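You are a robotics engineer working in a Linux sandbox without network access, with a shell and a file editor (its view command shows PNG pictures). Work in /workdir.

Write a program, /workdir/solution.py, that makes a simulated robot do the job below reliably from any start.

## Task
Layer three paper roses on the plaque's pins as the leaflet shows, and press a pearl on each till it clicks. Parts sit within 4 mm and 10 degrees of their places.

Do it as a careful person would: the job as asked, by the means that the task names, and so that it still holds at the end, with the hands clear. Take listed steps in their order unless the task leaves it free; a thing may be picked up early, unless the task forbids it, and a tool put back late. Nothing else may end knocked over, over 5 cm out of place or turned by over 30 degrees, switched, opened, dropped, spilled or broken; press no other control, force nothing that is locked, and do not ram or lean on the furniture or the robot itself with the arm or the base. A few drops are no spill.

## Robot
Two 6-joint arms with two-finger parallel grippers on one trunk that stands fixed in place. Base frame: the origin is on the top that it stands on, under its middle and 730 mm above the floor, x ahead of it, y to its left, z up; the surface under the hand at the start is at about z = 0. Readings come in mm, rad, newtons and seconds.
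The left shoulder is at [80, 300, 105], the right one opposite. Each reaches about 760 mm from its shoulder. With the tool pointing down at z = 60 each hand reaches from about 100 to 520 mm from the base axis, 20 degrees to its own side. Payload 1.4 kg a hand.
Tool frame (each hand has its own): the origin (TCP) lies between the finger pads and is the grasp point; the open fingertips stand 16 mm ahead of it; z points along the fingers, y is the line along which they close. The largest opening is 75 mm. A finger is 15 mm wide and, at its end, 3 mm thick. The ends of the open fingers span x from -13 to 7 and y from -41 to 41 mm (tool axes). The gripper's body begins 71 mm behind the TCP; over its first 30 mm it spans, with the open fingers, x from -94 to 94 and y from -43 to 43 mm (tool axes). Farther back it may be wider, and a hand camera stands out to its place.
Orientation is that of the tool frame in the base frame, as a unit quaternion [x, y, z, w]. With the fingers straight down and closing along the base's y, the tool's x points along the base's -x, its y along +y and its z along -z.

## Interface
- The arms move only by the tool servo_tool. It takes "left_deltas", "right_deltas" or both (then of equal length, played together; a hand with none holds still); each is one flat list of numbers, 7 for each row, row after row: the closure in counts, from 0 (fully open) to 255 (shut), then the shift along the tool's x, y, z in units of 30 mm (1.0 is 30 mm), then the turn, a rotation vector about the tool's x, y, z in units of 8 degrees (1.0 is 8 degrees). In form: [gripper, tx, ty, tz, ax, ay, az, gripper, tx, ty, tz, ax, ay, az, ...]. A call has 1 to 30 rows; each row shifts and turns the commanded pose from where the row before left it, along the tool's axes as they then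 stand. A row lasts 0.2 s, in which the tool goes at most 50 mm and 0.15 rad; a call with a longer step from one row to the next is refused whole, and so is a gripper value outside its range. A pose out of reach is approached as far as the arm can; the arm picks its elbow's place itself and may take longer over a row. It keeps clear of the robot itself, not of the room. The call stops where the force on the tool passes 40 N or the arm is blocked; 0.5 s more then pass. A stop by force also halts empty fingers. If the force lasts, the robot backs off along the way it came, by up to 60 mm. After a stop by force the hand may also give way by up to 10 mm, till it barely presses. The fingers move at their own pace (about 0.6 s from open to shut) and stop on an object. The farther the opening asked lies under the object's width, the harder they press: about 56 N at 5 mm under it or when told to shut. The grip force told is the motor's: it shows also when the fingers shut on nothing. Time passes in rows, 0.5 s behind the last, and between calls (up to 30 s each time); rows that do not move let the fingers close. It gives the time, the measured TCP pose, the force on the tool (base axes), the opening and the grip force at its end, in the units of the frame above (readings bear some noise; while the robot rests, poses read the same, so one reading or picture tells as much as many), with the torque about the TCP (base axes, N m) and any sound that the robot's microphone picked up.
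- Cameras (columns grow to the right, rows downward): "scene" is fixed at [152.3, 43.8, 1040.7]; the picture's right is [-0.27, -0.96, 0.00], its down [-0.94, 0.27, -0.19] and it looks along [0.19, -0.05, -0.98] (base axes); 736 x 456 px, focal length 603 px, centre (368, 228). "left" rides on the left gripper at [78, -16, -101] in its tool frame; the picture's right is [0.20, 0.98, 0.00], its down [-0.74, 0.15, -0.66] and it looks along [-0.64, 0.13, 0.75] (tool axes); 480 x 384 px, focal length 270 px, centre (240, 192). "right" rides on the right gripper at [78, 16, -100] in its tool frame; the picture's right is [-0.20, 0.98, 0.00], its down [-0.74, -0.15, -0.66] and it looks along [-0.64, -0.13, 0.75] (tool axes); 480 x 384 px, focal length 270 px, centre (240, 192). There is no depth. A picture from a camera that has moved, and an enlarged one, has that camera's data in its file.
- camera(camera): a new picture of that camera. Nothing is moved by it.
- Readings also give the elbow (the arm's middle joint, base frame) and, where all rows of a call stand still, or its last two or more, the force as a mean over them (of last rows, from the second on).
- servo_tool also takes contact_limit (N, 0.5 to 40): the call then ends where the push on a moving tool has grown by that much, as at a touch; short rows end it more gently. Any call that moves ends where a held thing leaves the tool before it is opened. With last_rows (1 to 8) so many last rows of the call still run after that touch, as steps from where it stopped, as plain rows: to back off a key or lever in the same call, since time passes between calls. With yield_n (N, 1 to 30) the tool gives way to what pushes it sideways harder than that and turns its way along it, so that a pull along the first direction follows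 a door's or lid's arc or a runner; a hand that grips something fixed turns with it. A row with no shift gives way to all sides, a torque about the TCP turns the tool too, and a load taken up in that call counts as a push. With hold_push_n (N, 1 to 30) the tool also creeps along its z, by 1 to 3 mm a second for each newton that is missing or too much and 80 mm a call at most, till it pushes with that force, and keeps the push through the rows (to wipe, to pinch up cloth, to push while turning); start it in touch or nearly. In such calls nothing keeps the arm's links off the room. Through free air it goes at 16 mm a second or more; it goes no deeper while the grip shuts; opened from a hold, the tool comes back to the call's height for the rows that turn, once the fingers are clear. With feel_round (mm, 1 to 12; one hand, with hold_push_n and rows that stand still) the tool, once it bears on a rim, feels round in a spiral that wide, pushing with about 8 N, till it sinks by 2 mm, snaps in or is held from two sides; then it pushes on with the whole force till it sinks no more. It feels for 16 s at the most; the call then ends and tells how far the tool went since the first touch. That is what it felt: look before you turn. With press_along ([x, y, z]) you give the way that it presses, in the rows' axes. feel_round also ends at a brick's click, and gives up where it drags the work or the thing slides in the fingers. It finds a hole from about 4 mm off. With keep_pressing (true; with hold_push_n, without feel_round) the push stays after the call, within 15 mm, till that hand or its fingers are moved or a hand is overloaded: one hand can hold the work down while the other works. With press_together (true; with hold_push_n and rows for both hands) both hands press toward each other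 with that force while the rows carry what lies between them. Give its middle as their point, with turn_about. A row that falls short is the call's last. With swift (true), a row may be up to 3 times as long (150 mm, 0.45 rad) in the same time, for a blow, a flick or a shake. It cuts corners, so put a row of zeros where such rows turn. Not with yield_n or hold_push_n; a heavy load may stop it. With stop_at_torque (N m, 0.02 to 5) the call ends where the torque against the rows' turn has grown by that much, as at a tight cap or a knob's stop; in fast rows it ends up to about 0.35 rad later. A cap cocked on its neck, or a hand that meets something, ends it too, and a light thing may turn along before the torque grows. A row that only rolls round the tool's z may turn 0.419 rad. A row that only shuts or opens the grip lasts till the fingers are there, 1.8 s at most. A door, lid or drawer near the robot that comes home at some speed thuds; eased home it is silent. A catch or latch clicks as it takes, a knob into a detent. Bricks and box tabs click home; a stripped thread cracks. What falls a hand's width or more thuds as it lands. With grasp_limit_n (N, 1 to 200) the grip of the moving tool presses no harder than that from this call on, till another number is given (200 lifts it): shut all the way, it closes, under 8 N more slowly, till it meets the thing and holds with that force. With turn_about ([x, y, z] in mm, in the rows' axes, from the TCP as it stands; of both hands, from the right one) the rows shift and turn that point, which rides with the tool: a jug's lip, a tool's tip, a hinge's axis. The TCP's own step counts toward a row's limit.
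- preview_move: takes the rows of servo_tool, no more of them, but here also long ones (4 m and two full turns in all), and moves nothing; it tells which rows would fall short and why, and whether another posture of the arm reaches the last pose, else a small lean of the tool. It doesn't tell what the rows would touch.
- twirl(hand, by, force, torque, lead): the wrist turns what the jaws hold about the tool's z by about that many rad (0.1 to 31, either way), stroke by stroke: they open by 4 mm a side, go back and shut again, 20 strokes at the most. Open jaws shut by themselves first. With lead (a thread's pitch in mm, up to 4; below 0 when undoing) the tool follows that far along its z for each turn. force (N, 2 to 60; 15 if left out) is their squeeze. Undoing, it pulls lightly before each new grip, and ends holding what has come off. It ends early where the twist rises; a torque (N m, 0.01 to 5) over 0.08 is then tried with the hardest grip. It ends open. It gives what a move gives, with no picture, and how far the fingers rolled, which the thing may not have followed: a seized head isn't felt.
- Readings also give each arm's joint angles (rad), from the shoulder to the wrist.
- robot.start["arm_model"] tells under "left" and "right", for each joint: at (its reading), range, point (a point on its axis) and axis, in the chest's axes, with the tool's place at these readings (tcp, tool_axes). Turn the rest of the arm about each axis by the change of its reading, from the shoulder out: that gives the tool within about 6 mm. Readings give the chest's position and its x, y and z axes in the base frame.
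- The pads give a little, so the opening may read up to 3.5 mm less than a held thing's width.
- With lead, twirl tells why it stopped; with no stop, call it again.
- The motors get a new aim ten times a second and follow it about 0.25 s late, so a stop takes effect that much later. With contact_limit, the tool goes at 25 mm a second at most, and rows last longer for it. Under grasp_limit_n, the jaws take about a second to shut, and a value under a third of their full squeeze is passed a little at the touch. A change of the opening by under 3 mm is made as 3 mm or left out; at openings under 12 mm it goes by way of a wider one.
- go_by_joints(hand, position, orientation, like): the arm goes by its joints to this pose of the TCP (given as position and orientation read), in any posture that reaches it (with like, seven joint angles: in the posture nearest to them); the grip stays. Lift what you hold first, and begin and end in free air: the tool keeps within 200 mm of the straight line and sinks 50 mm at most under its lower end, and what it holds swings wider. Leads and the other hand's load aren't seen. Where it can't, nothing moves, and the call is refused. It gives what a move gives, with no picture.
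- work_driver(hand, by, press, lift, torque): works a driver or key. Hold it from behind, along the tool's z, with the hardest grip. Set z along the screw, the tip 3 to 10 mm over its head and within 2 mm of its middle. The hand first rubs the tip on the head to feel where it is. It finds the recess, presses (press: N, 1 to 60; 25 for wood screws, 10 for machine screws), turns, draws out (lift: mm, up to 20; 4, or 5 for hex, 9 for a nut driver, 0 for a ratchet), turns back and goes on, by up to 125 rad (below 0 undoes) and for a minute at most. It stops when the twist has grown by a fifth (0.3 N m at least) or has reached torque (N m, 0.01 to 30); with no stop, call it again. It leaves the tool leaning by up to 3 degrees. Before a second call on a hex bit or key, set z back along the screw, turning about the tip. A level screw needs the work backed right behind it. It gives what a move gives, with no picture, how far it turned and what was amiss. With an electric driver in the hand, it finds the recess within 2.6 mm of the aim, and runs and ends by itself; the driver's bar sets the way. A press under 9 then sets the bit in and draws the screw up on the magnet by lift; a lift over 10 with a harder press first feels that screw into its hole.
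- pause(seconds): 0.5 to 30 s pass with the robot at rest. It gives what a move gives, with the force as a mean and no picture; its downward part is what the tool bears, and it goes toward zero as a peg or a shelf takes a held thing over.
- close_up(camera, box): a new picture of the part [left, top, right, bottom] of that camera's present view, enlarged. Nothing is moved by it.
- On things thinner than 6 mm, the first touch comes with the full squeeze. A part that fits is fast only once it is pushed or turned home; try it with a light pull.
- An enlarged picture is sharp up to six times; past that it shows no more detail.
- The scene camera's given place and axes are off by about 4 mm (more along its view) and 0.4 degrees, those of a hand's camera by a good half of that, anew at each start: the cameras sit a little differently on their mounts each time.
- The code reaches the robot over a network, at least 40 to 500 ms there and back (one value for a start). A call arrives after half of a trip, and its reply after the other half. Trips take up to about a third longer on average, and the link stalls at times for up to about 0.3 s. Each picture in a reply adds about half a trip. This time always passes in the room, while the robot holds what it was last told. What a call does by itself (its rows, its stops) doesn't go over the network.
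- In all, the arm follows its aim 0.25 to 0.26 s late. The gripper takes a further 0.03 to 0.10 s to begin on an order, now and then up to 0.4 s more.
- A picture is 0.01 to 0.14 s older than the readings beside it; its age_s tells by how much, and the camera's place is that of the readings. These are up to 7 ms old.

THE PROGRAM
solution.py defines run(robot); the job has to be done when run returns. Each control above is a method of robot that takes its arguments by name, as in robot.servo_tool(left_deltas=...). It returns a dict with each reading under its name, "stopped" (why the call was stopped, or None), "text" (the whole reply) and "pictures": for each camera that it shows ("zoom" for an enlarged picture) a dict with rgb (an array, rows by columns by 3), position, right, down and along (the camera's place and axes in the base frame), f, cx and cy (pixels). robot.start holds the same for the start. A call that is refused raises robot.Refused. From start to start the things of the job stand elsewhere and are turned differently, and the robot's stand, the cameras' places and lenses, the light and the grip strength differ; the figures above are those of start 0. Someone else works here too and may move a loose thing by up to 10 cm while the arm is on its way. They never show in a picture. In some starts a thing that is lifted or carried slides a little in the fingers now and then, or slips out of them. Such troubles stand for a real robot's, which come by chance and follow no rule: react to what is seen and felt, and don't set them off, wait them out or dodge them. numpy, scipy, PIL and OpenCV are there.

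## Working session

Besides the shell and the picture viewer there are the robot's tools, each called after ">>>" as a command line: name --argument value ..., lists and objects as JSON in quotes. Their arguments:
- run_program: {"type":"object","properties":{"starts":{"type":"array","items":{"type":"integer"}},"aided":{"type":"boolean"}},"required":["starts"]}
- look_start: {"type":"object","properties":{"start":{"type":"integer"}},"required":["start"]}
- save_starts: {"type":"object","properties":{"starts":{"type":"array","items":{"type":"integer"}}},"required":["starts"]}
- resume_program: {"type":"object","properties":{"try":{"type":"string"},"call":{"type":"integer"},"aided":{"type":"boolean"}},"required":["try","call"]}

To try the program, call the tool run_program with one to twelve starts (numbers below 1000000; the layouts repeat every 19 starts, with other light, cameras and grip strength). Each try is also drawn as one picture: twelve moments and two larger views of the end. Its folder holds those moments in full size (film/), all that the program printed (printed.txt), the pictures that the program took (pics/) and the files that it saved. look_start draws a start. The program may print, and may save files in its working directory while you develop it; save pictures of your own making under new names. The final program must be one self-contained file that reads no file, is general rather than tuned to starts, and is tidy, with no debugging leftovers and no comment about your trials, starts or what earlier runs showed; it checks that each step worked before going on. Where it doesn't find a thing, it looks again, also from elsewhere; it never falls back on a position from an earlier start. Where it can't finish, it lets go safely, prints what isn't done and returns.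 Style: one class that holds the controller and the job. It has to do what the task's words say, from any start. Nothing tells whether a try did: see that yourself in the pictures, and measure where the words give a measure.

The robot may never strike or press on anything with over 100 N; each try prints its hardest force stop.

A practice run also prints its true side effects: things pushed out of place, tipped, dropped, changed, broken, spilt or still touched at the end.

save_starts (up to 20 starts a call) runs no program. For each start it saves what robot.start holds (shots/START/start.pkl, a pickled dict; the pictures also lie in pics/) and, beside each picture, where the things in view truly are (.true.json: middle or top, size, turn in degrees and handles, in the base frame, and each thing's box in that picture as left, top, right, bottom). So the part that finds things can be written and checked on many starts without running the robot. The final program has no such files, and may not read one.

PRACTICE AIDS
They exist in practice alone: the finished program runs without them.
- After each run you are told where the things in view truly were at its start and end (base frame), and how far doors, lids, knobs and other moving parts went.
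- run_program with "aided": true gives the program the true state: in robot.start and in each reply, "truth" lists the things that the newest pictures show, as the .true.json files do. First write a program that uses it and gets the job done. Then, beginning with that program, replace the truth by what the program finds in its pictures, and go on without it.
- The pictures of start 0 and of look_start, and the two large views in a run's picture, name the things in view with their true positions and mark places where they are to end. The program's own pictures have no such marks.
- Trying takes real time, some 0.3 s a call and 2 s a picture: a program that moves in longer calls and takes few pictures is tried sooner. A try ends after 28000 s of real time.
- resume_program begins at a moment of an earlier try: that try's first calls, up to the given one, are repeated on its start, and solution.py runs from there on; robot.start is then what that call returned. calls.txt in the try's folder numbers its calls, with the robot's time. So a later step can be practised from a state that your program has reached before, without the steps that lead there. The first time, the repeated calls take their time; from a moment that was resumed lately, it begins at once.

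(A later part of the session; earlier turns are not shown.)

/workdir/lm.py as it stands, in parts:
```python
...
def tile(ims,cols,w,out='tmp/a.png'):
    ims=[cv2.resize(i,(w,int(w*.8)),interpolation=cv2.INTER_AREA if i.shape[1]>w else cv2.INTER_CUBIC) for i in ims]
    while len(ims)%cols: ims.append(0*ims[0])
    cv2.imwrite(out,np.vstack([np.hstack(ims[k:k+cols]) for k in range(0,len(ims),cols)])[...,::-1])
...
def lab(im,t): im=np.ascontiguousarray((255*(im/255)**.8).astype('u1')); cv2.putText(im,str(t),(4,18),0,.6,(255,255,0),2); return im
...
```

>>> run_program --starts '[130,131,132,133,134,135,136,137,138,139,140,141]'

```text
start 130: the program ran to its end; ended at 1143 s after 914 calls; force stops 0; side effects: none; picture: runs/031_start130/film.png
truly, at the start (base frame, mm): green leaf layer middle [250.0, 364.0, 16.0], turned -56.0 degrees; green leaf layer middle [331.0, -331.0, 16.0], turned -57.0 degrees; green leaf layer middle [460.0, -127.0, 16.0], turned -8.0 degrees; large pink petal layer middle [495.0, -285.0, 16.0], turned -42.0 degrees; large yellow petal layer middle [449.0, 349.0, 16.0], turned 148.0 degrees; large teal petal layer middle [477.0, 209.0, 16.0], turned 96.0 degrees; medium pink petal layer middle [514.0, 91.0, 16.0], turned -146.0 degrees; medium yellow petal layer middle [158.0, -62.0, 7.0], turned 124.0 degrees; medium teal petal layer middle [315.0, 261.0, 16.0], turned 139.0 degrees; small pink petal layer middle [525.0, -22.0, 16.0], turned 166.0 degrees; small yellow petal layer middle [463.0, 144.0, 16.0], turned 8.0 degrees; small teal petal layer middle [342.0, -173.0, 16.0], turned 56.0 degrees; pearl cap middle [398.0, 198.0, 16.0], turned 6.0 degrees; pearl cap middle [522.0, -76.0, 16.0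], turned 142.0 degrees; pearl cap middle [469.0, -223.0, 16.0], turned -145.0 degrees; wooden heart middle [499.0, -460.0, 9.0], turned -75.0 degrees
truly, at the end (base frame, mm): green leaf layer middle [342.0, 72.0, 30.0], turned -115.0 degrees; green leaf layer middle [354.0, 0.0, 30.0], turned -1.0 degrees; green leaf layer middle [341.0, -72.0, 30.0], turned -8.0 degrees; large pink petal layer middle [342.0, 72.0, 36.0], turned 12.0 degrees; large yellow petal layer middle [353.0, 0.0, 36.0], turned 87.0 degrees; large teal petal layer middle [341.0, -72.0, 36.0], turned 54.0 degrees; medium pink petal layer middle [341.0, 72.0, 41.0], turned -165.0 degrees; medium yellow petal layer middle [353.0, 0.0, 41.0], turned 100.0 degrees; medium teal petal layer middle [341.0, -72.0, 41.0], turned 97.0 degrees; small pink petal layer middle [341.0, 72.0, 47.0], turned 164.0 degrees; small yellow petal layer middle [354.0, 0.0, 47.0], turned -48.0 degrees; small teal petal layer middle [342.0, -73.0, 47.0], turned 74.0 degrees; pearl cap middle [342.0, 72.0, 55.0], turned 21.0 degrees; pearl cap middle [342.0, -72.0, 55.0], turned 20.0 degrees; pearl cap middle [354.0, 0.0, 55.0], turned 9.0 degrees; teal t-shirt middle [338.0, -500.0, 33.0], its own corners (two of the hem, then the upper outer ends) [[259.0, -447.0, 2.0], [434.0, -427.0, 5.0], [405.0, -495.0, 1.0], [316.0, -503.0, 1.0]], the middle of its top edge [402.0, -517.0, 2.0], 18% lying open
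The pink rose is done.
The yellow rose is done.
The teal rose is done.

start 131: the program ran to its end; ended at 1327 s after 965 calls; force stops 0; side effects: none; picture: runs/031_start131/film.png
truly, at the start (base frame, mm): green leaf layer middle [297.0, 240.0, 16.0], turned 175.0 degrees; green leaf layer middle [346.0, -318.0, 16.0], turned -167.0 degrees; green leaf layer middle [455.0, -240.0, 16.0], turned 164.0 degrees; large pink petal layer middle [462.0, -352.0, 16.0], turned 9.0 degrees; large yellow petal layer middle [373.0, 293.0, 16.0], turned -164.0 degrees; large teal petal layer middle [461.0, 122.0, 16.0], turned 131.0 degrees; medium pink petal layer middle [528.0, -14.0, 16.0], turned -94.0 degrees; medium yellow petal layer middle [210.0, -131.0, 11.0], turned -29.0 degrees; medium teal petal layer middle [202.0, 88.0, 7.0], turned 32.0 degrees; small pink petal layer middle [455.0, -88.0, 16.0], turned 164.0 degrees; small yellow petal layer middle [537.0, 61.0, 16.0], turned -167.0 degrees; small teal petal layer middle [360.0, -235.0, 16.0], turned -136.0 degrees; pearl cap middle [451.0, -45.0, 16.0], turned -40.0 degrees; pearl cap middle [553.0, -194.0, 7.0], turned 13.0 degrees; pearl cap middle [523.0, -68.0, 16.0], turned -65.0 degrees; wooden heart middle [499.0, -510.0, 9.0], turned -75.0 degrees
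truly, at the end (base frame, mm): green leaf layer middle [342.0, 23.0, 30.0], turned 141.0 degrees; green leaf layer middle [353.0, -50.0, 30.0], turned -127.0 degrees; green leaf layer middle [341.0, -122.0, 30.0], turned -173.0 degrees; large pink petal layer middle [341.0, 22.0, 36.0], turned 68.0 degrees; large yellow petal layer middle [354.0, -49.0, 36.0], turned 145.0 degrees; large teal petal layer middle [341.0, -121.0, 36.0], turned 94.0 degrees; medium pink petal layer middle [341.0, 23.0, 41.0], turned -111.0 degrees; medium yellow petal layer middle [353.0, -50.0, 41.0], turned 14.0 degrees; medium teal petal layer middle [341.0, -122.0, 41.0], turned 65.0 degrees; small pink petal layer middle [341.0, 23.0, 47.0], turned -66.0 degrees; small yellow petal layer middle [353.0, -50.0, 47.0], turned -176.0 degrees; small teal petal layer middle [341.0, -122.0, 47.0], turned -115.0 degrees; pearl cap middle [342.0, 22.0, 55.0], turned -27.0 degrees; pearl cap middle [354.0, -50.0, 55.0], turned -62.0 degrees; pearl cap middle [342.0, -122.0, 55.0], turned -7.0 degrees; teal t-shirt middle [338.0, -550.0, 33.0], its own corners (two of the hem, then the upper outer ends) [[259.0, -497.0, 2.0], [434.0, -477.0, 5.0], [405.0, -545.0, 1.0], [316.0, -553.0, 1.0]], the middle of its top edge [402.0, -567.0, 2.0], 18% lying open
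The pink rose is done.
The yellow rose is done.
The teal rose is done.

start 132: the program ran to its end; ended at 1241 s after 950 calls; force stops 0; side effects: none; picture: runs/031_start132/film.png
truly, at the start (base frame, mm): green leaf layer middle [441.0, 389.0, 12.0], turned -169.0 degrees; green leaf layer middle [201.0, -94.0, 8.0], turned -69.0 degrees; green leaf layer middle [476.0, -133.0, 16.0], turned 80.0 degrees; large pink petal layer middle [446.0, -262.0, 16.0], turned 86.0 degrees; large yellow petal layer middle [212.0, 330.0, 12.0], turned -108.0 degrees; large teal petal layer middle [496.0, 223.0, 16.0], turned -36.0 degrees; medium pink petal layer middle [374.0, 228.0, 16.0], turned 109.0 degrees; medium yellow petal layer middle [210.0, 70.0, 9.0], turned 69.0 degrees; medium teal petal layer middle [234.0, 159.0, 16.0], turned 43.0 degrees; small pink petal layer middle [526.0, 159.0, 16.0], turned -178.0 degrees; small yellow petal layer middle [482.0, 119.0, 16.0], turned -49.0 degrees; pearl cap middle [503.0, 12.0, 16.0], turned 104.0 degrees; pearl cap middle [425.0, 145.0, 16.0], turned 78.0 degrees; pearl cap middle [555.0, -20.0, 9.0], turned -5.0 degrees; wooden heart middle [499.0, -460.0, 9.0], turned -75.0 degrees; teal t-shirt middle [338.0, -500.0, 33.0], its own corners (two of the hem, then the upper outer ends) [[259.0, -447.0, 2.0], [434.0, -427.0, 5.0], [405.0, -495.0, 1.0], [316.0, -503.0, 1.0]], the middle of its top edge [402.0, -517.0, 2.0], 18% lying open
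truly, at the end (base frame, mm): green leaf layer middle [341.0, -72.0, 30.0], turned 55.0 degrees; green leaf layer middle [342.0, 72.0, 30.0], turned -108.0 degrees; green leaf layer middle [353.0, -1.0, 30.0], turned 105.0 degrees; large pink petal layer middle [342.0, 72.0, 36.0], turned 129.0 degrees; large yellow petal layer middle [353.0, 0.0, 36.0], turned -76.0 degrees; large teal petal layer middle [341.0, -72.0, 36.0], turned -79.0 degrees; medium pink petal layer middle [342.0, 72.0, 41.0], turned 130.0 degrees; medium yellow petal layer middle [353.0, -1.0, 41.0], turned 114.0 degrees; medium teal petal layer middle [341.0, -72.0, 41.0], turned -107.0 degrees; small pink petal layer middle [342.0, 72.0, 47.0], turned 42.0 degrees; small yellow petal layer middle [354.0, 0.0, 47.0], turned -165.0 degrees; small teal petal layer middle [341.0, -72.0, 47.0], turned 37.0 degrees; pearl cap middle [342.0, -72.0, 55.0], turned -43.0 degrees; pearl cap middle [342.0, 72.0, 55.0], turned 29.0 degrees; pearl cap middle [354.0, 0.0, 55.0], turned 34.0 degrees; teal t-shirt middle [338.0, -500.0, 33.0], its own corners (two of the hem, then the upper outer ends) [[259.0, -447.0, 2.0], [434.0, -427.0, 5.0], [405.0, -495.0, 1.0], [316.0, -503.0, 1.0]], the middle of its top edge [402.0, -517.0, 2.0], 18% lying open
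The pink rose is done.
The yellow rose is done.
The teal rose is done.

start 133: the program ran to its end; ended at 1167 s after 956 calls; force stops 0; side effects: none; picture: runs/031_start133/film.png
truly, at the start (base frame, mm): green leaf layer middle [537.0, 308.0, 16.0], turned 82.0 degrees; green leaf layer middle [245.0, -120.0, 16.0], turned -76.0 degrees; green leaf layer middle [509.0, -179.0, 16.0], turned 47.0 degrees; large pink petal layer middle [297.0, -294.0, 16.0], turned -161.0 degrees; large yellow petal layer middle [202.0, 199.0, 8.0], turned -14.0 degrees; large teal petal layer middle [348.0, 222.0, 16.0], turned -129.0 degrees; medium pink petal layer middle [532.0, 214.0, 16.0], turned -20.0 degrees; medium yellow petal layer middle [213.0, 92.0, 12.0], turned -54.0 degrees; medium teal petal layer middle [358.0, 305.0, 16.0], turned 12.0 degrees; small pink petal layer middle [497.0, -79.0, 16.0], turned -170.0 degrees; small yellow petal layer middle [443.0, 249.0, 16.0], turned 72.0 degrees; small teal petal layer middle [393.0, -162.0, 16.0], turned 145.0 degrees; pearl cap middle [449.0, 158.0, 16.0], turned -16.0 degrees; pearl cap middle [347.0, -123.0, 16.0], turned 122.0 degrees; pearl cap middle [423.0, 104.0, 16.0], turned 19.0 degrees; teal t-shirt middle [338.0, -450.0, 33.0], its own corners (two of the hem, then the upper outer ends) [[259.0, -397.0, 2.0], [434.0, -377.0, 5.0], [405.0, -445.0, 1.0], [316.0, -453.0, 1.0]], the middle of its top edge [402.0, -467.0, 2.0], 18% lying open
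truly, at the end (base frame, mm): green leaf layer middle [353.0, 50.0, 30.0], turned 52.0 degrees; green leaf layer middle [342.0, 121.0, 30.0], turned -35.0 degrees; green leaf layer middle [342.0, -22.0, 30.0], turned 91.0 degrees; large pink petal layer middle [342.0, 122.0, 36.0], turned -104.0 degrees; large yellow petal layer middle [353.0, 50.0, 36.0], turned -50.0 degrees; large teal petal layer middle [342.0, -22.0, 36.0], turned -168.0 degrees; medium pink petal layer middle [342.0, 123.0, 41.0], turned -152.0 degrees; medium yellow petal layer middle [353.0, 50.0, 41.0], turned -81.0 degrees; medium teal petal layer middle [342.0, -22.0, 41.0], turned -36.0 degrees; small pink petal layer middle [341.0, 123.0, 47.0], turned -156.0 degrees; small yellow petal layer middle [353.0, 50.0, 47.0], turned 41.0 degrees; small teal petal layer middle [341.0, -22.0, 47.0], turned 170.0 degrees; pearl cap middle [354.0, 50.0, 55.0], turned -46.0 degrees; pearl cap middle [342.0, -22.0, 55.0], turned -123.0 degrees; pearl cap middle [342.0, 122.0, 55.0], turned 27.0 degrees; teal t-shirt middle [338.0, -450.0, 33.0], its own corners (two of the hem, then the upper outer ends) [[259.0, -397.0, 2.0], [434.0, -377.0, 5.0], [405.0, -445.0, 1.0], [316.0, -453.0, 1.0]], the middle of its top edge [402.0, -467.0, 2.0], 18% lying open
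The pink rose is done.
The yellow rose is done.
The teal rose is done.

start 134: the program ran to its end; ended at 1611 s after 1002 calls; force stops 0; side effects: none; picture: runs/031_start134/film.png
truly, at the start (base frame, mm): green leaf layer middle [368.0, 359.0, 16.0], turned -119.0 degrees; green leaf layer middle [345.0, -266.0, 16.0], turned -155.0 degrees; green leaf layer middle [448.0, -128.0, 16.0], turned 40.0 degrees; large pink petal layer middle [432.0, -352.0, 16.0], turned -45.0 degrees; large yellow petal layer middle [161.0, 187.0, 7.0], turned -149.0 degrees; large teal petal layer middle [513.0, 218.0, 16.0], turned 14.0 degrees; medium pink petal layer middle [396.0, 225.0, 16.0], turned -66.0 degrees; medium yellow petal layer middle [171.0, -81.0, 7.0], turned 40.0 degrees; medium teal petal layer middle [281.0, 332.0, 16.0], turned 92.0 degrees; small pink petal layer middle [523.0, -65.0, 16.0], turned 138.0 degrees; small yellow petal layer middle [515.0, -143.0, 16.0], turned 176.0 degrees; small teal petal layer middle [348.0, -164.0, 16.0], turned 15.0 degrees; pearl cap middle [512.0, 66.0, 16.0], turned 37.0 degrees; pearl cap middle [505.0, -13.0, 16.0], turned -173.0 degrees; pearl cap middle [422.0, 11.0, 16.0], turned -72.0 degrees; wooden heart middle [499.0, -460.0, 9.0], turned -75.0 degrees
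truly, at the end (base frame, mm): green leaf layer middle [341.0, 72.0, 30.0], turned -168.0 degrees; green leaf layer middle [353.0, 0.0, 30.0], turned -118.0 degrees; green leaf layer middle [341.0, -72.0, 30.0], turned 52.0 degrees; large pink petal layer middle [341.0, 71.0, 36.0], turned 20.0 degrees; large yellow petal layer middle [354.0, 0.0, 36.0], turned 166.0 degrees; large teal petal layer middle [342.0, -72.0, 36.0], turned -29.0 degrees; medium pink petal layer middle [341.0, 72.0, 41.0], turned -95.0 degrees; medium yellow petal layer middle [353.0, 0.0, 41.0], turned 16.0 degrees; medium teal petal layer middle [341.0, -72.0, 41.0], turned 30.0 degrees; small pink petal layer middle [341.0, 72.0, 47.0], turned 175.0 degrees; small yellow petal layer middle [353.0, 0.0, 47.0], turned -66.0 degrees; small teal petal layer middle [341.0, -72.0, 47.0], turned 26.0 degrees; pearl cap middle [342.0, -72.0, 55.0], turned -20.0 degrees; pearl cap middle [354.0, 0.0, 55.0], turned 2.0 degrees; pearl cap middle [342.0, 72.0, 55.0], turned 22.0 degrees; teal t-shirt middle [338.0, -500.0, 33.0], its own corners (two of the hem, then the upper outer ends) [[259.0, -447.0, 2.0], [434.0, -427.0, 5.0], [405.0, -495.0, 1.0], [316.0, -503.0, 1.0]], the middle of its top edge [402.0, -517.0, 2.0], 18% lying open
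The pink rose is done.
The yellow rose is done.
The teal rose is done.

start 135: the program ran to its end; ended at 1301 s after 1013 calls; force stops 0; side effects: none; picture: runs/031_start135/film.png
truly, at the start (base frame, mm): green leaf layer middle [356.0, 396.0, 16.0], turned 73.0 degrees; green leaf layer middle [489.0, -238.0, 16.0], turned -65.0 degrees; green leaf layer middle [432.0, -145.0, 16.0], turned -134.0 degrees; large pink petal layer middle [226.0, -63.0, 16.0], turned 15.0 degrees; large yellow petal layer middle [211.0, 215.0, 11.0], turned 60.0 degrees; large teal petal layer middle [501.0, 252.0, 16.0], turned 25.0 degrees; medium pink petal layer middle [411.0, 256.0, 16.0], turned -76.0 degrees; medium yellow petal layer middle [353.0, -212.0, 16.0], turned 21.0 degrees; medium teal petal layer middle [233.0, 348.0, 16.0], turned -8.0 degrees; small pink petal layer middle [481.0, -72.0, 16.0], turned -174.0 degrees; small yellow petal layer middle [448.0, 115.0, 16.0], turned -64.0 degrees; small teal petal layer middle [410.0, 197.0, 16.0], turned -173.0 degrees; pearl cap middle [535.0, 80.0, 16.0], turned 65.0 degrees; pearl cap middle [521.0, -30.0, 16.0], turned -163.0 degrees; pearl cap middle [534.0, 116.0, 16.0], turned 150.0 degrees; teal t-shirt middle [338.0, -450.0, 33.0], its own corners (two of the hem, then the upper outer ends) [[259.0, -397.0, 2.0], [434.0, -377.0, 5.0], [405.0, -445.0, 1.0], [316.0, -453.0, 1.0]], the middle of its top edge [402.0, -467.0, 2.0], 18% lying open
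truly, at the end (base frame, mm): green leaf layer middle [342.0, 122.0, 30.0], turned 22.0 degrees; green leaf layer middle [342.0, -22.0, 30.0], turned 11.0 degrees; green leaf layer middle [353.0, 50.0, 30.0], turned -104.0 degrees; large pink petal layer middle [341.0, 122.0, 36.0], turned 43.0 degrees; large yellow petal layer middle [353.0, 50.0, 36.0], turned 6.0 degrees; large teal petal layer middle [342.0, -22.0, 36.0], turned 1.0 degrees; medium pink petal layer middle [341.0, 122.0, 41.0], turned -108.0 degrees; medium yellow petal layer middle [354.0, 50.0, 41.0], turned 51.0 degrees; medium teal petal layer middle [341.0, -22.0, 41.0], turned -106.0 degrees; small pink petal layer middle [341.0, 122.0, 47.0], turned -131.0 degrees; small yellow petal layer middle [354.0, 50.0, 47.0], turned -73.0 degrees; small teal petal layer middle [341.0, -22.0, 47.0], turned 110.0 degrees; pearl cap middle [354.0, 50.0, 55.0], turned -25.0 degrees; pearl cap middle [342.0, -22.0, 55.0], turned -25.0 degrees; pearl cap middle [342.0, 122.0, 55.0], turned 19.0 degrees; teal t-shirt middle [338.0, -450.0, 33.0], its own corners (two of the hem, then the upper outer ends) [[259.0, -397.0, 2.0], [434.0, -377.0, 5.0], [405.0, -445.0, 1.0], [316.0, -453.0, 1.0]], the middle of its top edge [402.0, -467.0, 2.0], 18% lying open
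The pink rose is done.
The yellow rose is done.
The teal rose is done.

start 136: the program ran to its end; ended at 1319 s after 919 calls; force stops 0; side effects: none; picture: runs/031_start136/film.png
truly, at the start (base frame, mm): green leaf layer middle [385.0, 417.0, 16.0], turned 58.0 degrees; green leaf layer middle [249.0, -139.0, 16.0], turned -9.0 degrees; green leaf layer middle [477.0, -101.0, 16.0], turned 174.0 degrees; large pink petal layer middle [472.0, -265.0, 16.0], turned 85.0 degrees; large yellow petal layer middle [495.0, 352.0, 16.0], turned 36.0 degrees; large teal petal layer middle [449.0, 265.0, 16.0], turned -18.0 degrees; medium pink petal layer middle [520.0, 234.0, 16.0], turned 19.0 degrees; medium yellow petal layer middle [233.0, 69.0, 16.0], turned 75.0 degrees; medium teal petal layer middle [254.0, 372.0, 16.0], turned 176.0 degrees; small pink petal layer middle [420.0, 162.0, 16.0], turned 7.0 degrees; small yellow petal layer middle [511.0, 97.0, 16.0], turned 67.0 degrees; small teal petal layer middle [355.0, -173.0, 16.0], turned 30.0 degrees; pearl cap middle [351.0, 267.0, 16.0], turned -114.0 degrees; pearl cap middle [433.0, 108.0, 16.0], turned 151.0 degrees; pearl cap middle [534.0, 40.0, 16.0], turned -106.0 degrees; teal t-shirt middle [338.0, -450.0, 33.0], its own corners (two of the hem, then the upper outer ends) [[259.0, -397.0, 2.0], [434.0, -377.0, 5.0], [405.0, -445.0, 1.0], [316.0, -453.0, 1.0]], the middle of its top edge [402.0, -467.0, 2.0], 18% lying open
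truly, at the end (base frame, mm): green leaf layer middle [342.0, 122.0, 30.0], turned 5.0 degrees; green leaf layer middle [353.0, 50.0, 30.0], turned 0.0 degrees; green leaf layer middle [341.0, -22.0, 30.0], turned -171.0 degrees; large pink petal layer middle [342.0, 121.0, 36.0], turned 141.0 degrees; large yellow petal layer middle [353.0, 50.0, 36.0], turned -51.0 degrees; large teal petal layer middle [341.0, -22.0, 36.0], turned -58.0 degrees; medium pink petal layer middle [342.0, 122.0, 41.0], turned -15.0 degrees; medium yellow petal layer middle [353.0, 50.0, 41.0], turned 92.0 degrees; medium teal petal layer middle [342.0, -22.0, 41.0], turned 92.0 degrees; small pink petal layer middle [342.0, 122.0, 47.0], turned -6.0 degrees; small yellow petal layer middle [354.0, 50.0, 47.0], turned -64.0 degrees; small teal petal layer middle [341.0, -22.0, 47.0], turned 56.0 degrees; pearl cap middle [342.0, 122.0, 55.0], turned 41.0 degrees; pearl cap middle [354.0, 50.0, 55.0], turned 15.0 degrees; pearl cap middle [342.0, -22.0, 55.0], turned 24.0 degrees; teal t-shirt middle [338.0, -450.0, 33.0], its own corners (two of the hem, then the upper outer ends) [[259.0, -397.0, 2.0], [434.0, -377.0, 5.0], [405.0, -445.0, 1.0], [316.0, -453.0, 1.0]], the middle of its top edge [402.0, -467.0, 2.0], 18% lying open
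The pink rose is done.
The yellow rose is done.
The teal rose is done.

start 137: the program ran to its end; ended at 1150 s after 828 calls; force stops 0; side effects: none; picture: runs/031_start137/film.png
truly, at the start (base frame, mm): green leaf layer middle [487.0, 318.0, 16.0], turned -103.0 degrees; green leaf layer middle [320.0, -349.0, 16.0], turned -112.0 degrees; green leaf layer middle [455.0, -190.0, 16.0], turned 164.0 degrees; large pink petal layer middle [367.0, -255.0, 16.0], turned 22.0 degrees; large yellow petal layer middle [199.0, 197.0, 8.0], turned 34.0 degrees; large teal petal layer middle [521.0, 85.0, 16.0], turned -90.0 degrees; medium pink petal layer middle [414.0, 189.0, 16.0], turned 56.0 degrees; medium yellow petal layer middle [408.0, -367.0, 16.0], turned 177.0 degrees; medium teal petal layer middle [279.0, 239.0, 16.0], turned 26.0 degrees; small teal petal layer middle [521.0, -82.0, 16.0], turned 24.0 degrees; pearl cap middle [383.0, -143.0, 16.0], turned -14.0 degrees; pearl cap middle [363.0, -183.0, 16.0], turned -117.0 degrees; wooden heart middle [499.0, -460.0, 9.0], turned -75.0 degrees; teal t-shirt middle [338.0, -500.0, 33.0], its own corners (two of the hem, then the upper outer ends) [[259.0, -447.0, 2.0], [434.0, -427.0, 5.0], [405.0, -495.0, 1.0], [316.0, -503.0, 1.0]], the middle of its top edge [402.0, -517.0, 2.0], 18% lying open; brown project board middle [380.0, 0.0, 5.0], turned -90.0 degrees; wall plaque middle [330.0, 0.0, 31.0], turned -90.0 degrees
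truly, at the end (base frame, mm): green leaf layer middle [341.0, 72.0, 30.0], turned -153.0 degrees; green leaf layer middle [341.0, -72.0, 30.0], turned -63.0 degrees; green leaf layer middle [353.0, 0.0, 30.0], turned -171.0 degrees; large pink petal layer middle [342.0, 72.0, 36.0], turned 64.0 degrees; large yellow petal layer middle [353.0, 0.0, 36.0], turned -12.0 degrees; large teal petal layer middle [341.0, -71.0, 36.0], turned -113.0 degrees; medium pink petal layer middle [341.0, 73.0, 41.0], turned 36.0 degrees; medium yellow petal layer middle [353.0, 0.0, 41.0], turned -128.0 degrees; medium teal petal layer middle [342.0, -72.0, 41.0], turned -8.0 degrees; small pink petal layer middle [341.0, 72.0, 47.0], turned -176.0 degrees; small yellow petal layer middle [354.0, 0.0, 47.0], turned -71.0 degrees; small teal petal layer middle [341.0, -72.0, 47.0], turned 30.0 degrees; pearl cap middle [342.0, 72.0, 55.0], turned -13.0 degrees; pearl cap middle [354.0, 0.0, 56.0], turned -27.0 degrees; pearl cap middle [342.0, -72.0, 55.0], turned -168.0 degrees; teal t-shirt middle [338.0, -500.0, 33.0], its own corners (two of the hem, then the upper outer ends) [[259.0, -447.0, 2.0], [434.0, -427.0, 5.0], [405.0, -495.0, 1.0], [316.0, -503.0, 1.0]], the middle of its top edge [402.0, -517.0, 2.0], 18% lying open
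truly, parts that move: window handle turns from 0 (shut) to 90 (open) degrees: 0 at the start, 0 to 0 on the way, 0 at the end
The pink rose is done.
The yellow rose is done.
The teal rose is done.

start 138: the program ran to its end; ended at 1388 s after 963 calls; force stops 0; side effects: none; picture: runs/031_start138/film.png
truly, at the start (base frame, mm): green leaf layer middle [496.0, 268.0, 16.0], turned 167.0 degrees; green leaf layer middle [456.0, -245.0, 16.0], turned 175.0 degrees; green leaf layer middle [446.0, -164.0, 16.0], turned 177.0 degrees; large pink petal layer middle [450.0, -321.0, 16.0], turned 86.0 degrees; large yellow petal layer middle [256.0, 343.0, 16.0], turned -176.0 degrees; large teal petal layer middle [460.0, 195.0, 16.0], turned -176.0 degrees; medium pink petal layer middle [530.0, 96.0, 16.0], turned -81.0 degrees; medium yellow petal layer middle [303.0, -369.0, 16.0], turned -167.0 degrees; medium teal petal layer middle [211.0, 262.0, 11.0], turned 138.0 degrees; small pink petal layer middle [491.0, -35.0, 16.0], turned -139.0 degrees; small yellow petal layer middle [464.0, 57.0, 16.0], turned -75.0 degrees; small teal petal layer middle [524.0, -139.0, 16.0], turned -109.0 degrees; pearl cap middle [440.0, -49.0, 16.0], turned 149.0 degrees; pearl cap middle [389.0, -180.0, 16.0], turned 15.0 degrees; pearl cap middle [368.0, 190.0, 16.0], turned -133.0 degrees; wooden heart middle [499.0, -460.0, 9.0], turned -75.0 degrees
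truly, at the end (base frame, mm): green leaf layer middle [342.0, 73.0, 30.0], turned 97.0 degrees; green leaf layer middle [341.0, -72.0, 30.0], turned -156.0 degrees; green leaf layer middle [353.0, 0.0, 30.0], turned -158.0 degrees; large pink petal layer middle [341.0, 72.0, 36.0], turned 138.0 degrees; large yellow petal layer middle [353.0, 1.0, 36.0], turned 108.0 degrees; large teal petal layer middle [342.0, -71.0, 36.0], turned 150.0 degrees; medium pink petal layer middle [341.0, 73.0, 41.0], turned -110.0 degrees; medium yellow petal layer middle [353.0, 0.0, 41.0], turned -111.0 degrees; medium teal petal layer middle [341.0, -72.0, 41.0], turned 169.0 degrees; small pink petal layer middle [341.0, 72.0, 47.0], turned -126.0 degrees; small yellow petal layer middle [354.0, 0.0, 47.0], turned 179.0 degrees; small teal petal layer middle [341.0, -72.0, 47.0], turned -86.0 degrees; pearl cap middle [342.0, -72.0, 55.0], turned -28.0 degrees; pearl cap middle [354.0, 0.0, 55.0], turned -11.0 degrees; pearl cap middle [342.0, 72.0, 55.0], turned 120.0 degrees; teal t-shirt middle [338.0, -500.0, 33.0], its own corners (two of the hem, then the upper outer ends) [[259.0, -447.0, 2.0], [434.0, -427.0, 5.0], [405.0, -495.0, 1.0], [316.0, -503.0, 1.0]], the middle of its top edge [402.0, -517.0, 2.0], 18% lying open
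The pink rose is done.
The yellow rose is done.
The teal rose is done.

start 139: the program ran to its end; ended at 1233 s after 935 calls; force stops 0; side effects: none; picture: runs/031_start139/film.png
truly, at the start (base frame, mm): green leaf layer middle [177.0, 464.0, 16.0], turned 110.0 degrees; green leaf layer middle [180.0, -213.0, 16.0], turned 51.0 degrees; green leaf layer middle [408.0, -89.0, 16.0], turned -46.0 degrees; large pink petal layer middle [338.0, -258.0, 16.0], turned -139.0 degrees; large yellow petal layer middle [266.0, 470.0, 16.0], turned 14.0 degrees; large teal petal layer middle [414.0, 120.0, 16.0], turned 113.0 degrees; medium pink petal layer middle [256.0, 315.0, 16.0], turned 133.0 degrees; medium yellow petal layer middle [420.0, -177.0, 16.0], turned 67.0 degrees; medium teal petal layer middle [354.0, 380.0, 16.0], turned -128.0 degrees; small pink petal layer middle [423.0, 184.0, 16.0], turned -111.0 degrees; small yellow petal layer middle [330.0, 227.0, 16.0], turned 4.0 degrees; small teal petal layer middle [289.0, -131.0, 16.0], turned 167.0 degrees; pearl cap middle [414.0, -5.0, 16.0], turned 140.0 degrees; pearl cap middle [331.0, -61.0, 16.0], turned 139.0 degrees; pearl cap middle [426.0, 277.0, 16.0], turned 73.0 degrees; wooden heart middle [399.0, -360.0, 9.0], turned -75.0 degrees
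truly, at the end (base frame, mm): green leaf layer middle [242.0, 29.0, 30.0], turned 18.0 degrees; green leaf layer middle [253.0, 100.0, 30.0], turned 34.0 degrees; green leaf layer middle [241.0, 172.0, 30.0], turned -9.0 degrees; large pink petal layer middle [242.0, 173.0, 36.0], turned -95.0 degrees; large yellow petal layer middle [253.0, 101.0, 36.0], turned -73.0 degrees; large teal petal layer middle [242.0, 29.0, 36.0], turned 125.0 degrees; medium pink petal layer middle [241.0, 173.0, 41.0], turned 65.0 degrees; medium yellow petal layer middle [254.0, 101.0, 41.0], turned 96.0 degrees; medium teal petal layer middle [242.0, 29.0, 41.0], turned 153.0 degrees; small pink petal layer middle [241.0, 173.0, 47.0], turned -70.0 degrees; small yellow petal layer middle [253.0, 101.0, 47.0], turned -24.0 degrees; small teal petal layer middle [242.0, 28.0, 47.0], turned -174.0 degrees; pearl cap middle [242.0, 28.0, 55.0], turned -38.0 degrees; pearl cap middle [254.0, 100.0, 55.0], turned -11.0 degrees; pearl cap middle [242.0, 172.0, 55.0], turned 26.0 degrees; teal t-shirt middle [238.0, -400.0, 33.0], its own corners (two of the hem, then the upper outer ends) [[159.0, -347.0, 2.0], [334.0, -327.0, 5.0], [305.0, -395.0, 1.0], [216.0, -403.0, 1.0]], the middle of its top edge [302.0, -417.0, 2.0], 18% lying open
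The pink rose is done.
The yellow rose is done.
The teal rose is done.

start 140: the program ran to its end; ended at 1235 s after 960 calls; force stops 0; side effects: none; picture: runs/031_start140/film.png
truly, at the start (base frame, mm): green leaf layer middle [485.0, 291.0, 16.0], turned -38.0 degrees; green leaf layer middle [271.0, -306.0, 16.0], turned 16.0 degrees; green leaf layer middle [438.0, -210.0, 16.0], turned 88.0 degrees; large pink petal layer middle [284.0, -402.0, 16.0], turned -146.0 degrees; large yellow petal layer middle [286.0, 171.0, 16.0], turned -109.0 degrees; large teal petal layer middle [481.0, 3.0, 16.0], turned -58.0 degrees; medium pink petal layer middle [494.0, 77.0, 16.0], turned 126.0 degrees; medium yellow petal layer middle [212.0, 55.0, 11.0], turned 92.0 degrees; medium teal petal layer middle [364.0, 215.0, 16.0], turned -54.0 degrees; small pink petal layer middle [517.0, -199.0, 16.0], turned -136.0 degrees; small yellow petal layer middle [502.0, -279.0, 16.0], turned 77.0 degrees; small teal petal layer middle [383.0, -280.0, 16.0], turned 98.0 degrees; pearl cap middle [522.0, 133.0, 16.0], turned -101.0 degrees; pearl cap middle [517.0, -114.0, 16.0], turned 62.0 degrees; pearl cap middle [526.0, 170.0, 16.0], turned 127.0 degrees; wooden heart middle [499.0, -510.0, 9.0], turned -75.0 degrees
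truly, at the end (base frame, mm): green leaf layer middle [342.0, 22.0, 30.0], turned -86.0 degrees; green leaf layer middle [353.0, -50.0, 30.0], turned 52.0 degrees; green leaf layer middle [341.0, -122.0, 30.0], turned 110.0 degrees; large pink petal layer middle [341.0, 22.0, 36.0], turned -78.0 degrees; large yellow petal layer middle [353.0, -50.0, 36.0], turned -128.0 degrees; large teal petal layer middle [341.0, -122.0, 36.0], turned 54.0 degrees; medium pink petal layer middle [341.0, 22.0, 41.0], turned 110.0 degrees; medium yellow petal layer middle [353.0, -51.0, 41.0], turned -177.0 degrees; medium teal petal layer middle [341.0, -122.0, 41.0], turned -90.0 degrees; small pink petal layer middle [342.0, 21.0, 47.0], turned 12.0 degrees; small yellow petal layer middle [354.0, -50.0, 47.0], turned 166.0 degrees; small teal petal layer middle [341.0, -122.0, 47.0], turned 130.0 degrees; pearl cap middle [342.0, -122.0, 55.0], turned -118.0 degrees; pearl cap middle [354.0, -50.0, 55.0], turned -43.0 degrees; pearl cap middle [342.0, 22.0, 55.0], turned -110.0 degrees; teal t-shirt middle [338.0, -550.0, 33.0], its own corners (two of the hem, then the upper outer ends) [[259.0, -497.0, 2.0], [434.0, -477.0, 5.0], [405.0, -545.0, 1.0], [316.0, -553.0, 1.0]], the middle of its top edge [402.0, -567.0, 2.0], 18% lying open
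The pink rose is done.
The yellow rose is done.
The teal rose is done.

start 141: the program ran to its end; ended at 1231 s after 945 calls; force stops 0; side effects: none; picture: runs/031_start141/film.png
truly, at the start (base frame, mm): green leaf layer middle [190.0, 430.0, 7.0], turned 72.0 degrees; green leaf layer middle [282.0, -221.0, 16.0], turned 89.0 degrees; green leaf layer middle [455.0, -90.0, 16.0], turned 164.0 degrees; large pink petal layer middle [495.0, -229.0, 16.0], turned 82.0 degrees; large yellow petal layer middle [257.0, 281.0, 16.0], turned 124.0 degrees; large teal petal layer middle [420.0, 329.0, 16.0], turned 7.0 degrees; medium pink petal layer middle [525.0, 320.0, 16.0], turned -61.0 degrees; medium yellow petal layer middle [347.0, -258.0, 16.0], turned -169.0 degrees; medium teal petal layer middle [326.0, 490.0, 9.0], turned -104.0 degrees; small pink petal layer middle [526.0, -116.0, 16.0], turned -141.0 degrees; small yellow petal layer middle [420.0, 168.0, 16.0], turned 80.0 degrees; small teal petal layer middle [470.0, 106.0, 16.0], turned 103.0 degrees; pearl cap middle [459.0, 225.0, 16.0], turned -40.0 degrees; pearl cap middle [526.0, 247.0, 16.0], turned -29.0 degrees; teal t-shirt middle [338.0, -400.0, 33.0], its own corners (two of the hem, then the upper outer ends) [[259.0, -347.0, 2.0], [434.0, -327.0, 5.0], [405.0, -395.0, 1.0], [316.0, -403.0, 1.0]], the middle of its top edge [402.0, -417.0, 2.0], 18% lying open; wooden heart middle [499.0, -360.0, 9.0], turned -75.0 degrees
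truly, at the end (base frame, mm): green leaf layer middle [341.0, 172.0, 30.0], turned 27.0 degrees; green leaf layer middle [342.0, 28.0, 30.0], turned 119.0 degrees; green leaf layer middle [353.0, 100.0, 30.0], turned -172.0 degrees; large pink petal layer middle [341.0, 172.0, 36.0], turned 174.0 degrees; large yellow petal layer middle [353.0, 101.0, 36.0], turned 102.0 degrees; large teal petal layer middle [342.0, 28.0, 36.0], turned -38.0 degrees; medium pink petal layer middle [341.0, 172.0, 41.0], turned -126.0 degrees; medium yellow petal layer middle [353.0, 100.0, 41.0], turned -110.0 degrees; medium teal petal layer middle [341.0, 28.0, 41.0], turned 119.0 degrees; small pink petal layer middle [341.0, 172.0, 47.0], turned -81.0 degrees; small yellow petal layer middle [353.0, 101.0, 47.0], turned 66.0 degrees; small teal petal layer middle [341.0, 29.0, 47.0], turned 10.0 degrees; pearl cap middle [342.0, 172.0, 55.0], turned -43.0 degrees; pearl cap middle [342.0, 28.0, 55.0], turned -73.0 degrees; pearl cap middle [354.0, 100.0, 55.0], turned 20.0 degrees; teal t-shirt middle [338.0, -400.0, 33.0], its own corners (two of the hem, then the upper outer ends) [[259.0, -347.0, 2.0], [434.0, -327.0, 5.0], [405.0, -395.0, 1.0], [316.0, -403.0, 1.0]], the middle of its top edge [402.0, -417.0, 2.0], 18% lying open
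The pink rose is done.
The yellow rose is done.
The teal rose is done.
```

```bash
cd /workdir; ls runs/031_start139 runs/031_start139/film; for d in runs/031_start*; do echo "$d pauses: $(grep pause $d/calls.txt | awk '{printf "%s ",$1}') | go_by_joints $(grep -c go_by $d/calls.txt) | other: $(grep -v 'servo_tool$\|camera$\|close_up$\|go_by_joints$\|pause$' $d/calls.txt | head -3 | tr '\n' ';' | cut -c1-200)"; done; ls runs/031_start139/pics | tail -4; cat runs/031_start139/pics/$(ls runs/031_start139/pics | grep json | tail -1)
```

```text
runs/031_start139:
calls.txt
film
film.png
pics
printed.txt
solution.py

runs/031_start139/film:
00_0s.png
01_39s.png
02_78s.png
03_147s.png
04_209s.png
05_294s.png
06_419s.png
07_577s.png
08_753s.png
09_929s.png
10_1091s.png
11_1233s.png
runs/031_start130 pauses:  | go_by_joints 13 | other: 
runs/031_start131 pauses: 515  | go_by_joints 16 | other: 
runs/031_start132 pauses:  | go_by_joints 15 | other: 
runs/031_start133 pauses:  | go_by_joints 10 | other: 
runs/031_start134 pauses:  | go_by_joints 19 | other: 
runs/031_start135 pauses: 642  | go_by_joints 13 | other: 
runs/031_start136 pauses:  | go_by_joints 10 | other: 
runs/031_start137 pauses:  | go_by_joints 12 | other: 
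runs/031_start138 pauses:  | go_by_joints 16 | other: 
runs/031_start139 pauses:  | go_by_joints 15 | other: 
runs/031_start140 pauses: 329  | go_by_joints 16 | other: 
runs/031_start141 pauses:  | go_by_joints 13 | other: 
980_left.json
980_left.png
982_left.json
982_left.png
{"position": [172.9, 72.5, 183.1], "right": [0.6933, 0.7203, -0.026], "down": [0.5216, -0.4765, 0.7077], "along": [0.4973, -0.5042, -0.7061], "f": 270.1, "cx": 240.0, "cy": 192.0, "age_s": 0.04}
```

View /workdir/runs/031_start139/film.png

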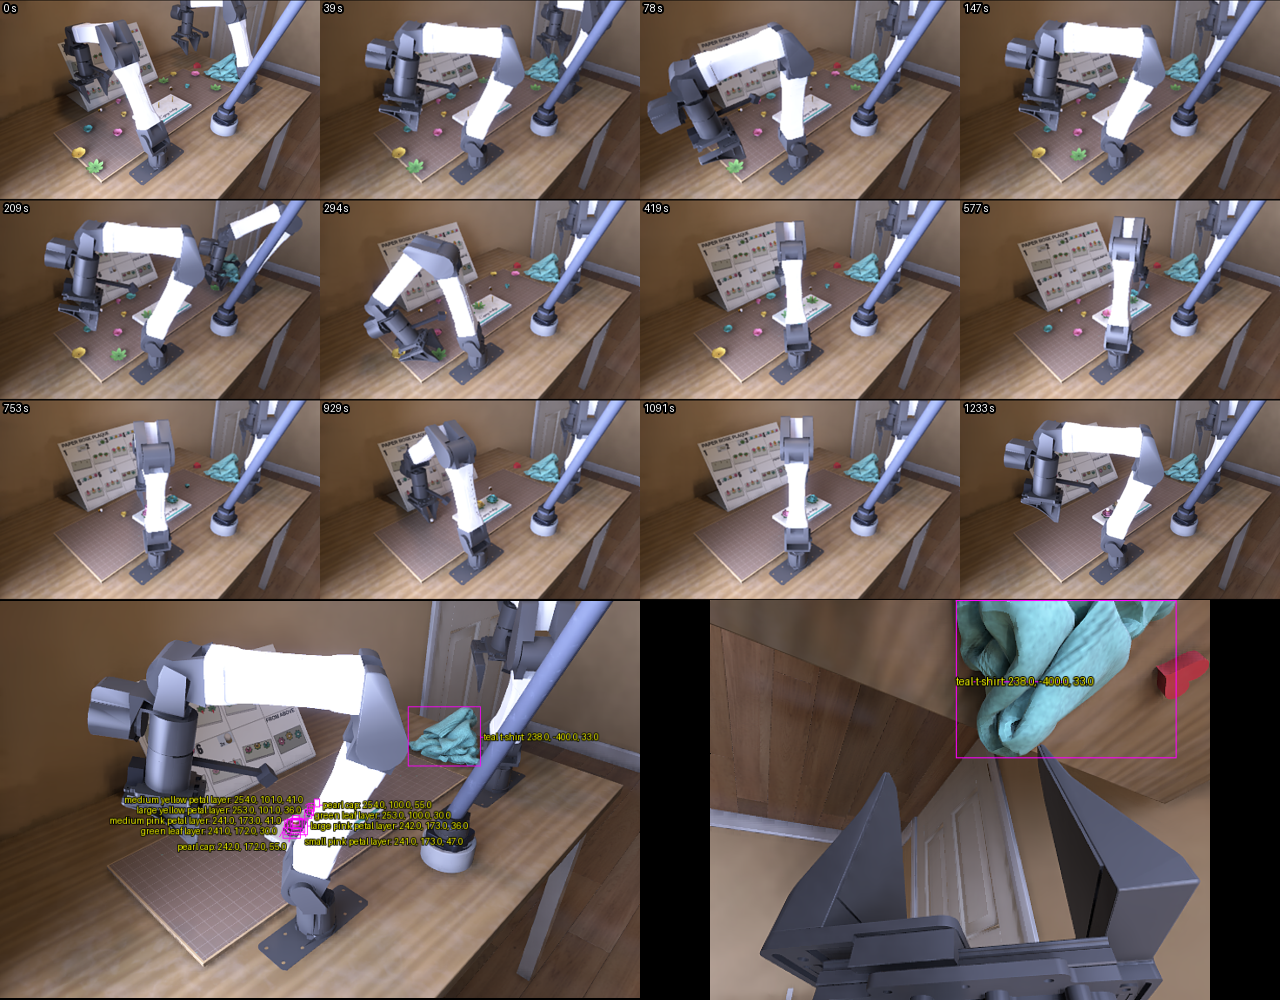

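```bash
cd /workdir; cat > t103.py <<'E'
import glob,sys,cv2,numpy as np,re
from lm import tile,lab
def pics(d):
    calls=[l.split() for l in open(d+'/calls.txt') if l[0].isdigit()]
    cams=[int(c[0]) for c in calls if c[-1] in('camera','close_up')]
    fs=sorted(glob.glob(d+'/pics/*.png'),key=lambda f:int(f.split('/')[-1].split('_')[0]))
    fs=[f for f in fs if not f.split('/')[-1].startswith('000_')]
    return calls,cams,fs
ims=[]
for s,c in((131,515),(135,642),(140,329)):
    calls,cams,fs=pics(f'runs/031_start{s}'); print(s,len(cams),len(fs),[ (x[0],x[-1]) for x in calls if c-9<int(x[0])<c+9])
    k=max(i for i,x in enumerate(cams) if x<c)
    for j in (k-2,k-1,k,k+2):
        ims.append(lab(cv2.imread(fs[j])[...,::-1],f'{s} call {cams[j]}'))
tile(ims,4,380)
ims=[]
for d in sorted(glob.glob('runs/031_start*')):
    calls,cams,fs=pics(d); ims.append(lab(cv2.imread(fs[-1])[...,::-1],d[-3:]))
tile(ims,4,400,'tmp/b.png')
E
python t103.py
```

```text
131 392 392 [('507', 'camera'), ('508', 'close_up'), ('509', 'servo_tool'), ('510', 'camera'), ('511', 'close_up'), ('512', 'servo_tool'), ('513', 'camera'), ('514', 'close_up'), ('515', 'pause'), ('516', 'servo_tool'), ('517', 'go_by_joints'), ('518', 'servo_tool'), ('519', 'camera'), ('520', 'servo_tool'), ('521', 'servo_tool'), ('522', 'servo_tool'), ('523', 'servo_tool')]
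135 409 409 [('634', 'servo_tool'), ('635', 'servo_tool'), ('636', 'servo_tool'), ('637', 'camera'), ('638', 'close_up'), ('639', 'servo_tool'), ('640', 'camera'), ('641', 'close_up'), ('642', 'pause'), ('643', 'servo_tool'), ('644', 'go_by_joints'), ('645', 'servo_tool'), ('646', 'camera'), ('647', 'servo_tool'), ('648', 'servo_tool'), ('649', 'servo_tool'), ('650', 'servo_tool')]
140 381 381 [('321', 'servo_tool'), ('322', 'servo_tool'), ('323', 'servo_tool'), ('324', 'camera'), ('325', 'close_up'), ('326', 'servo_tool'), ('327', 'servo_tool'), ('328', 'servo_tool'), ('329', 'pause'), ('330', 'servo_tool'), ('331', 'servo_tool'), ('332', 'go_by_joints'), ('333', 'servo_tool'), ('334', 'servo_tool'), ('335', 'camera'), ('336', 'close_up'), ('337', 'close_up')]
```

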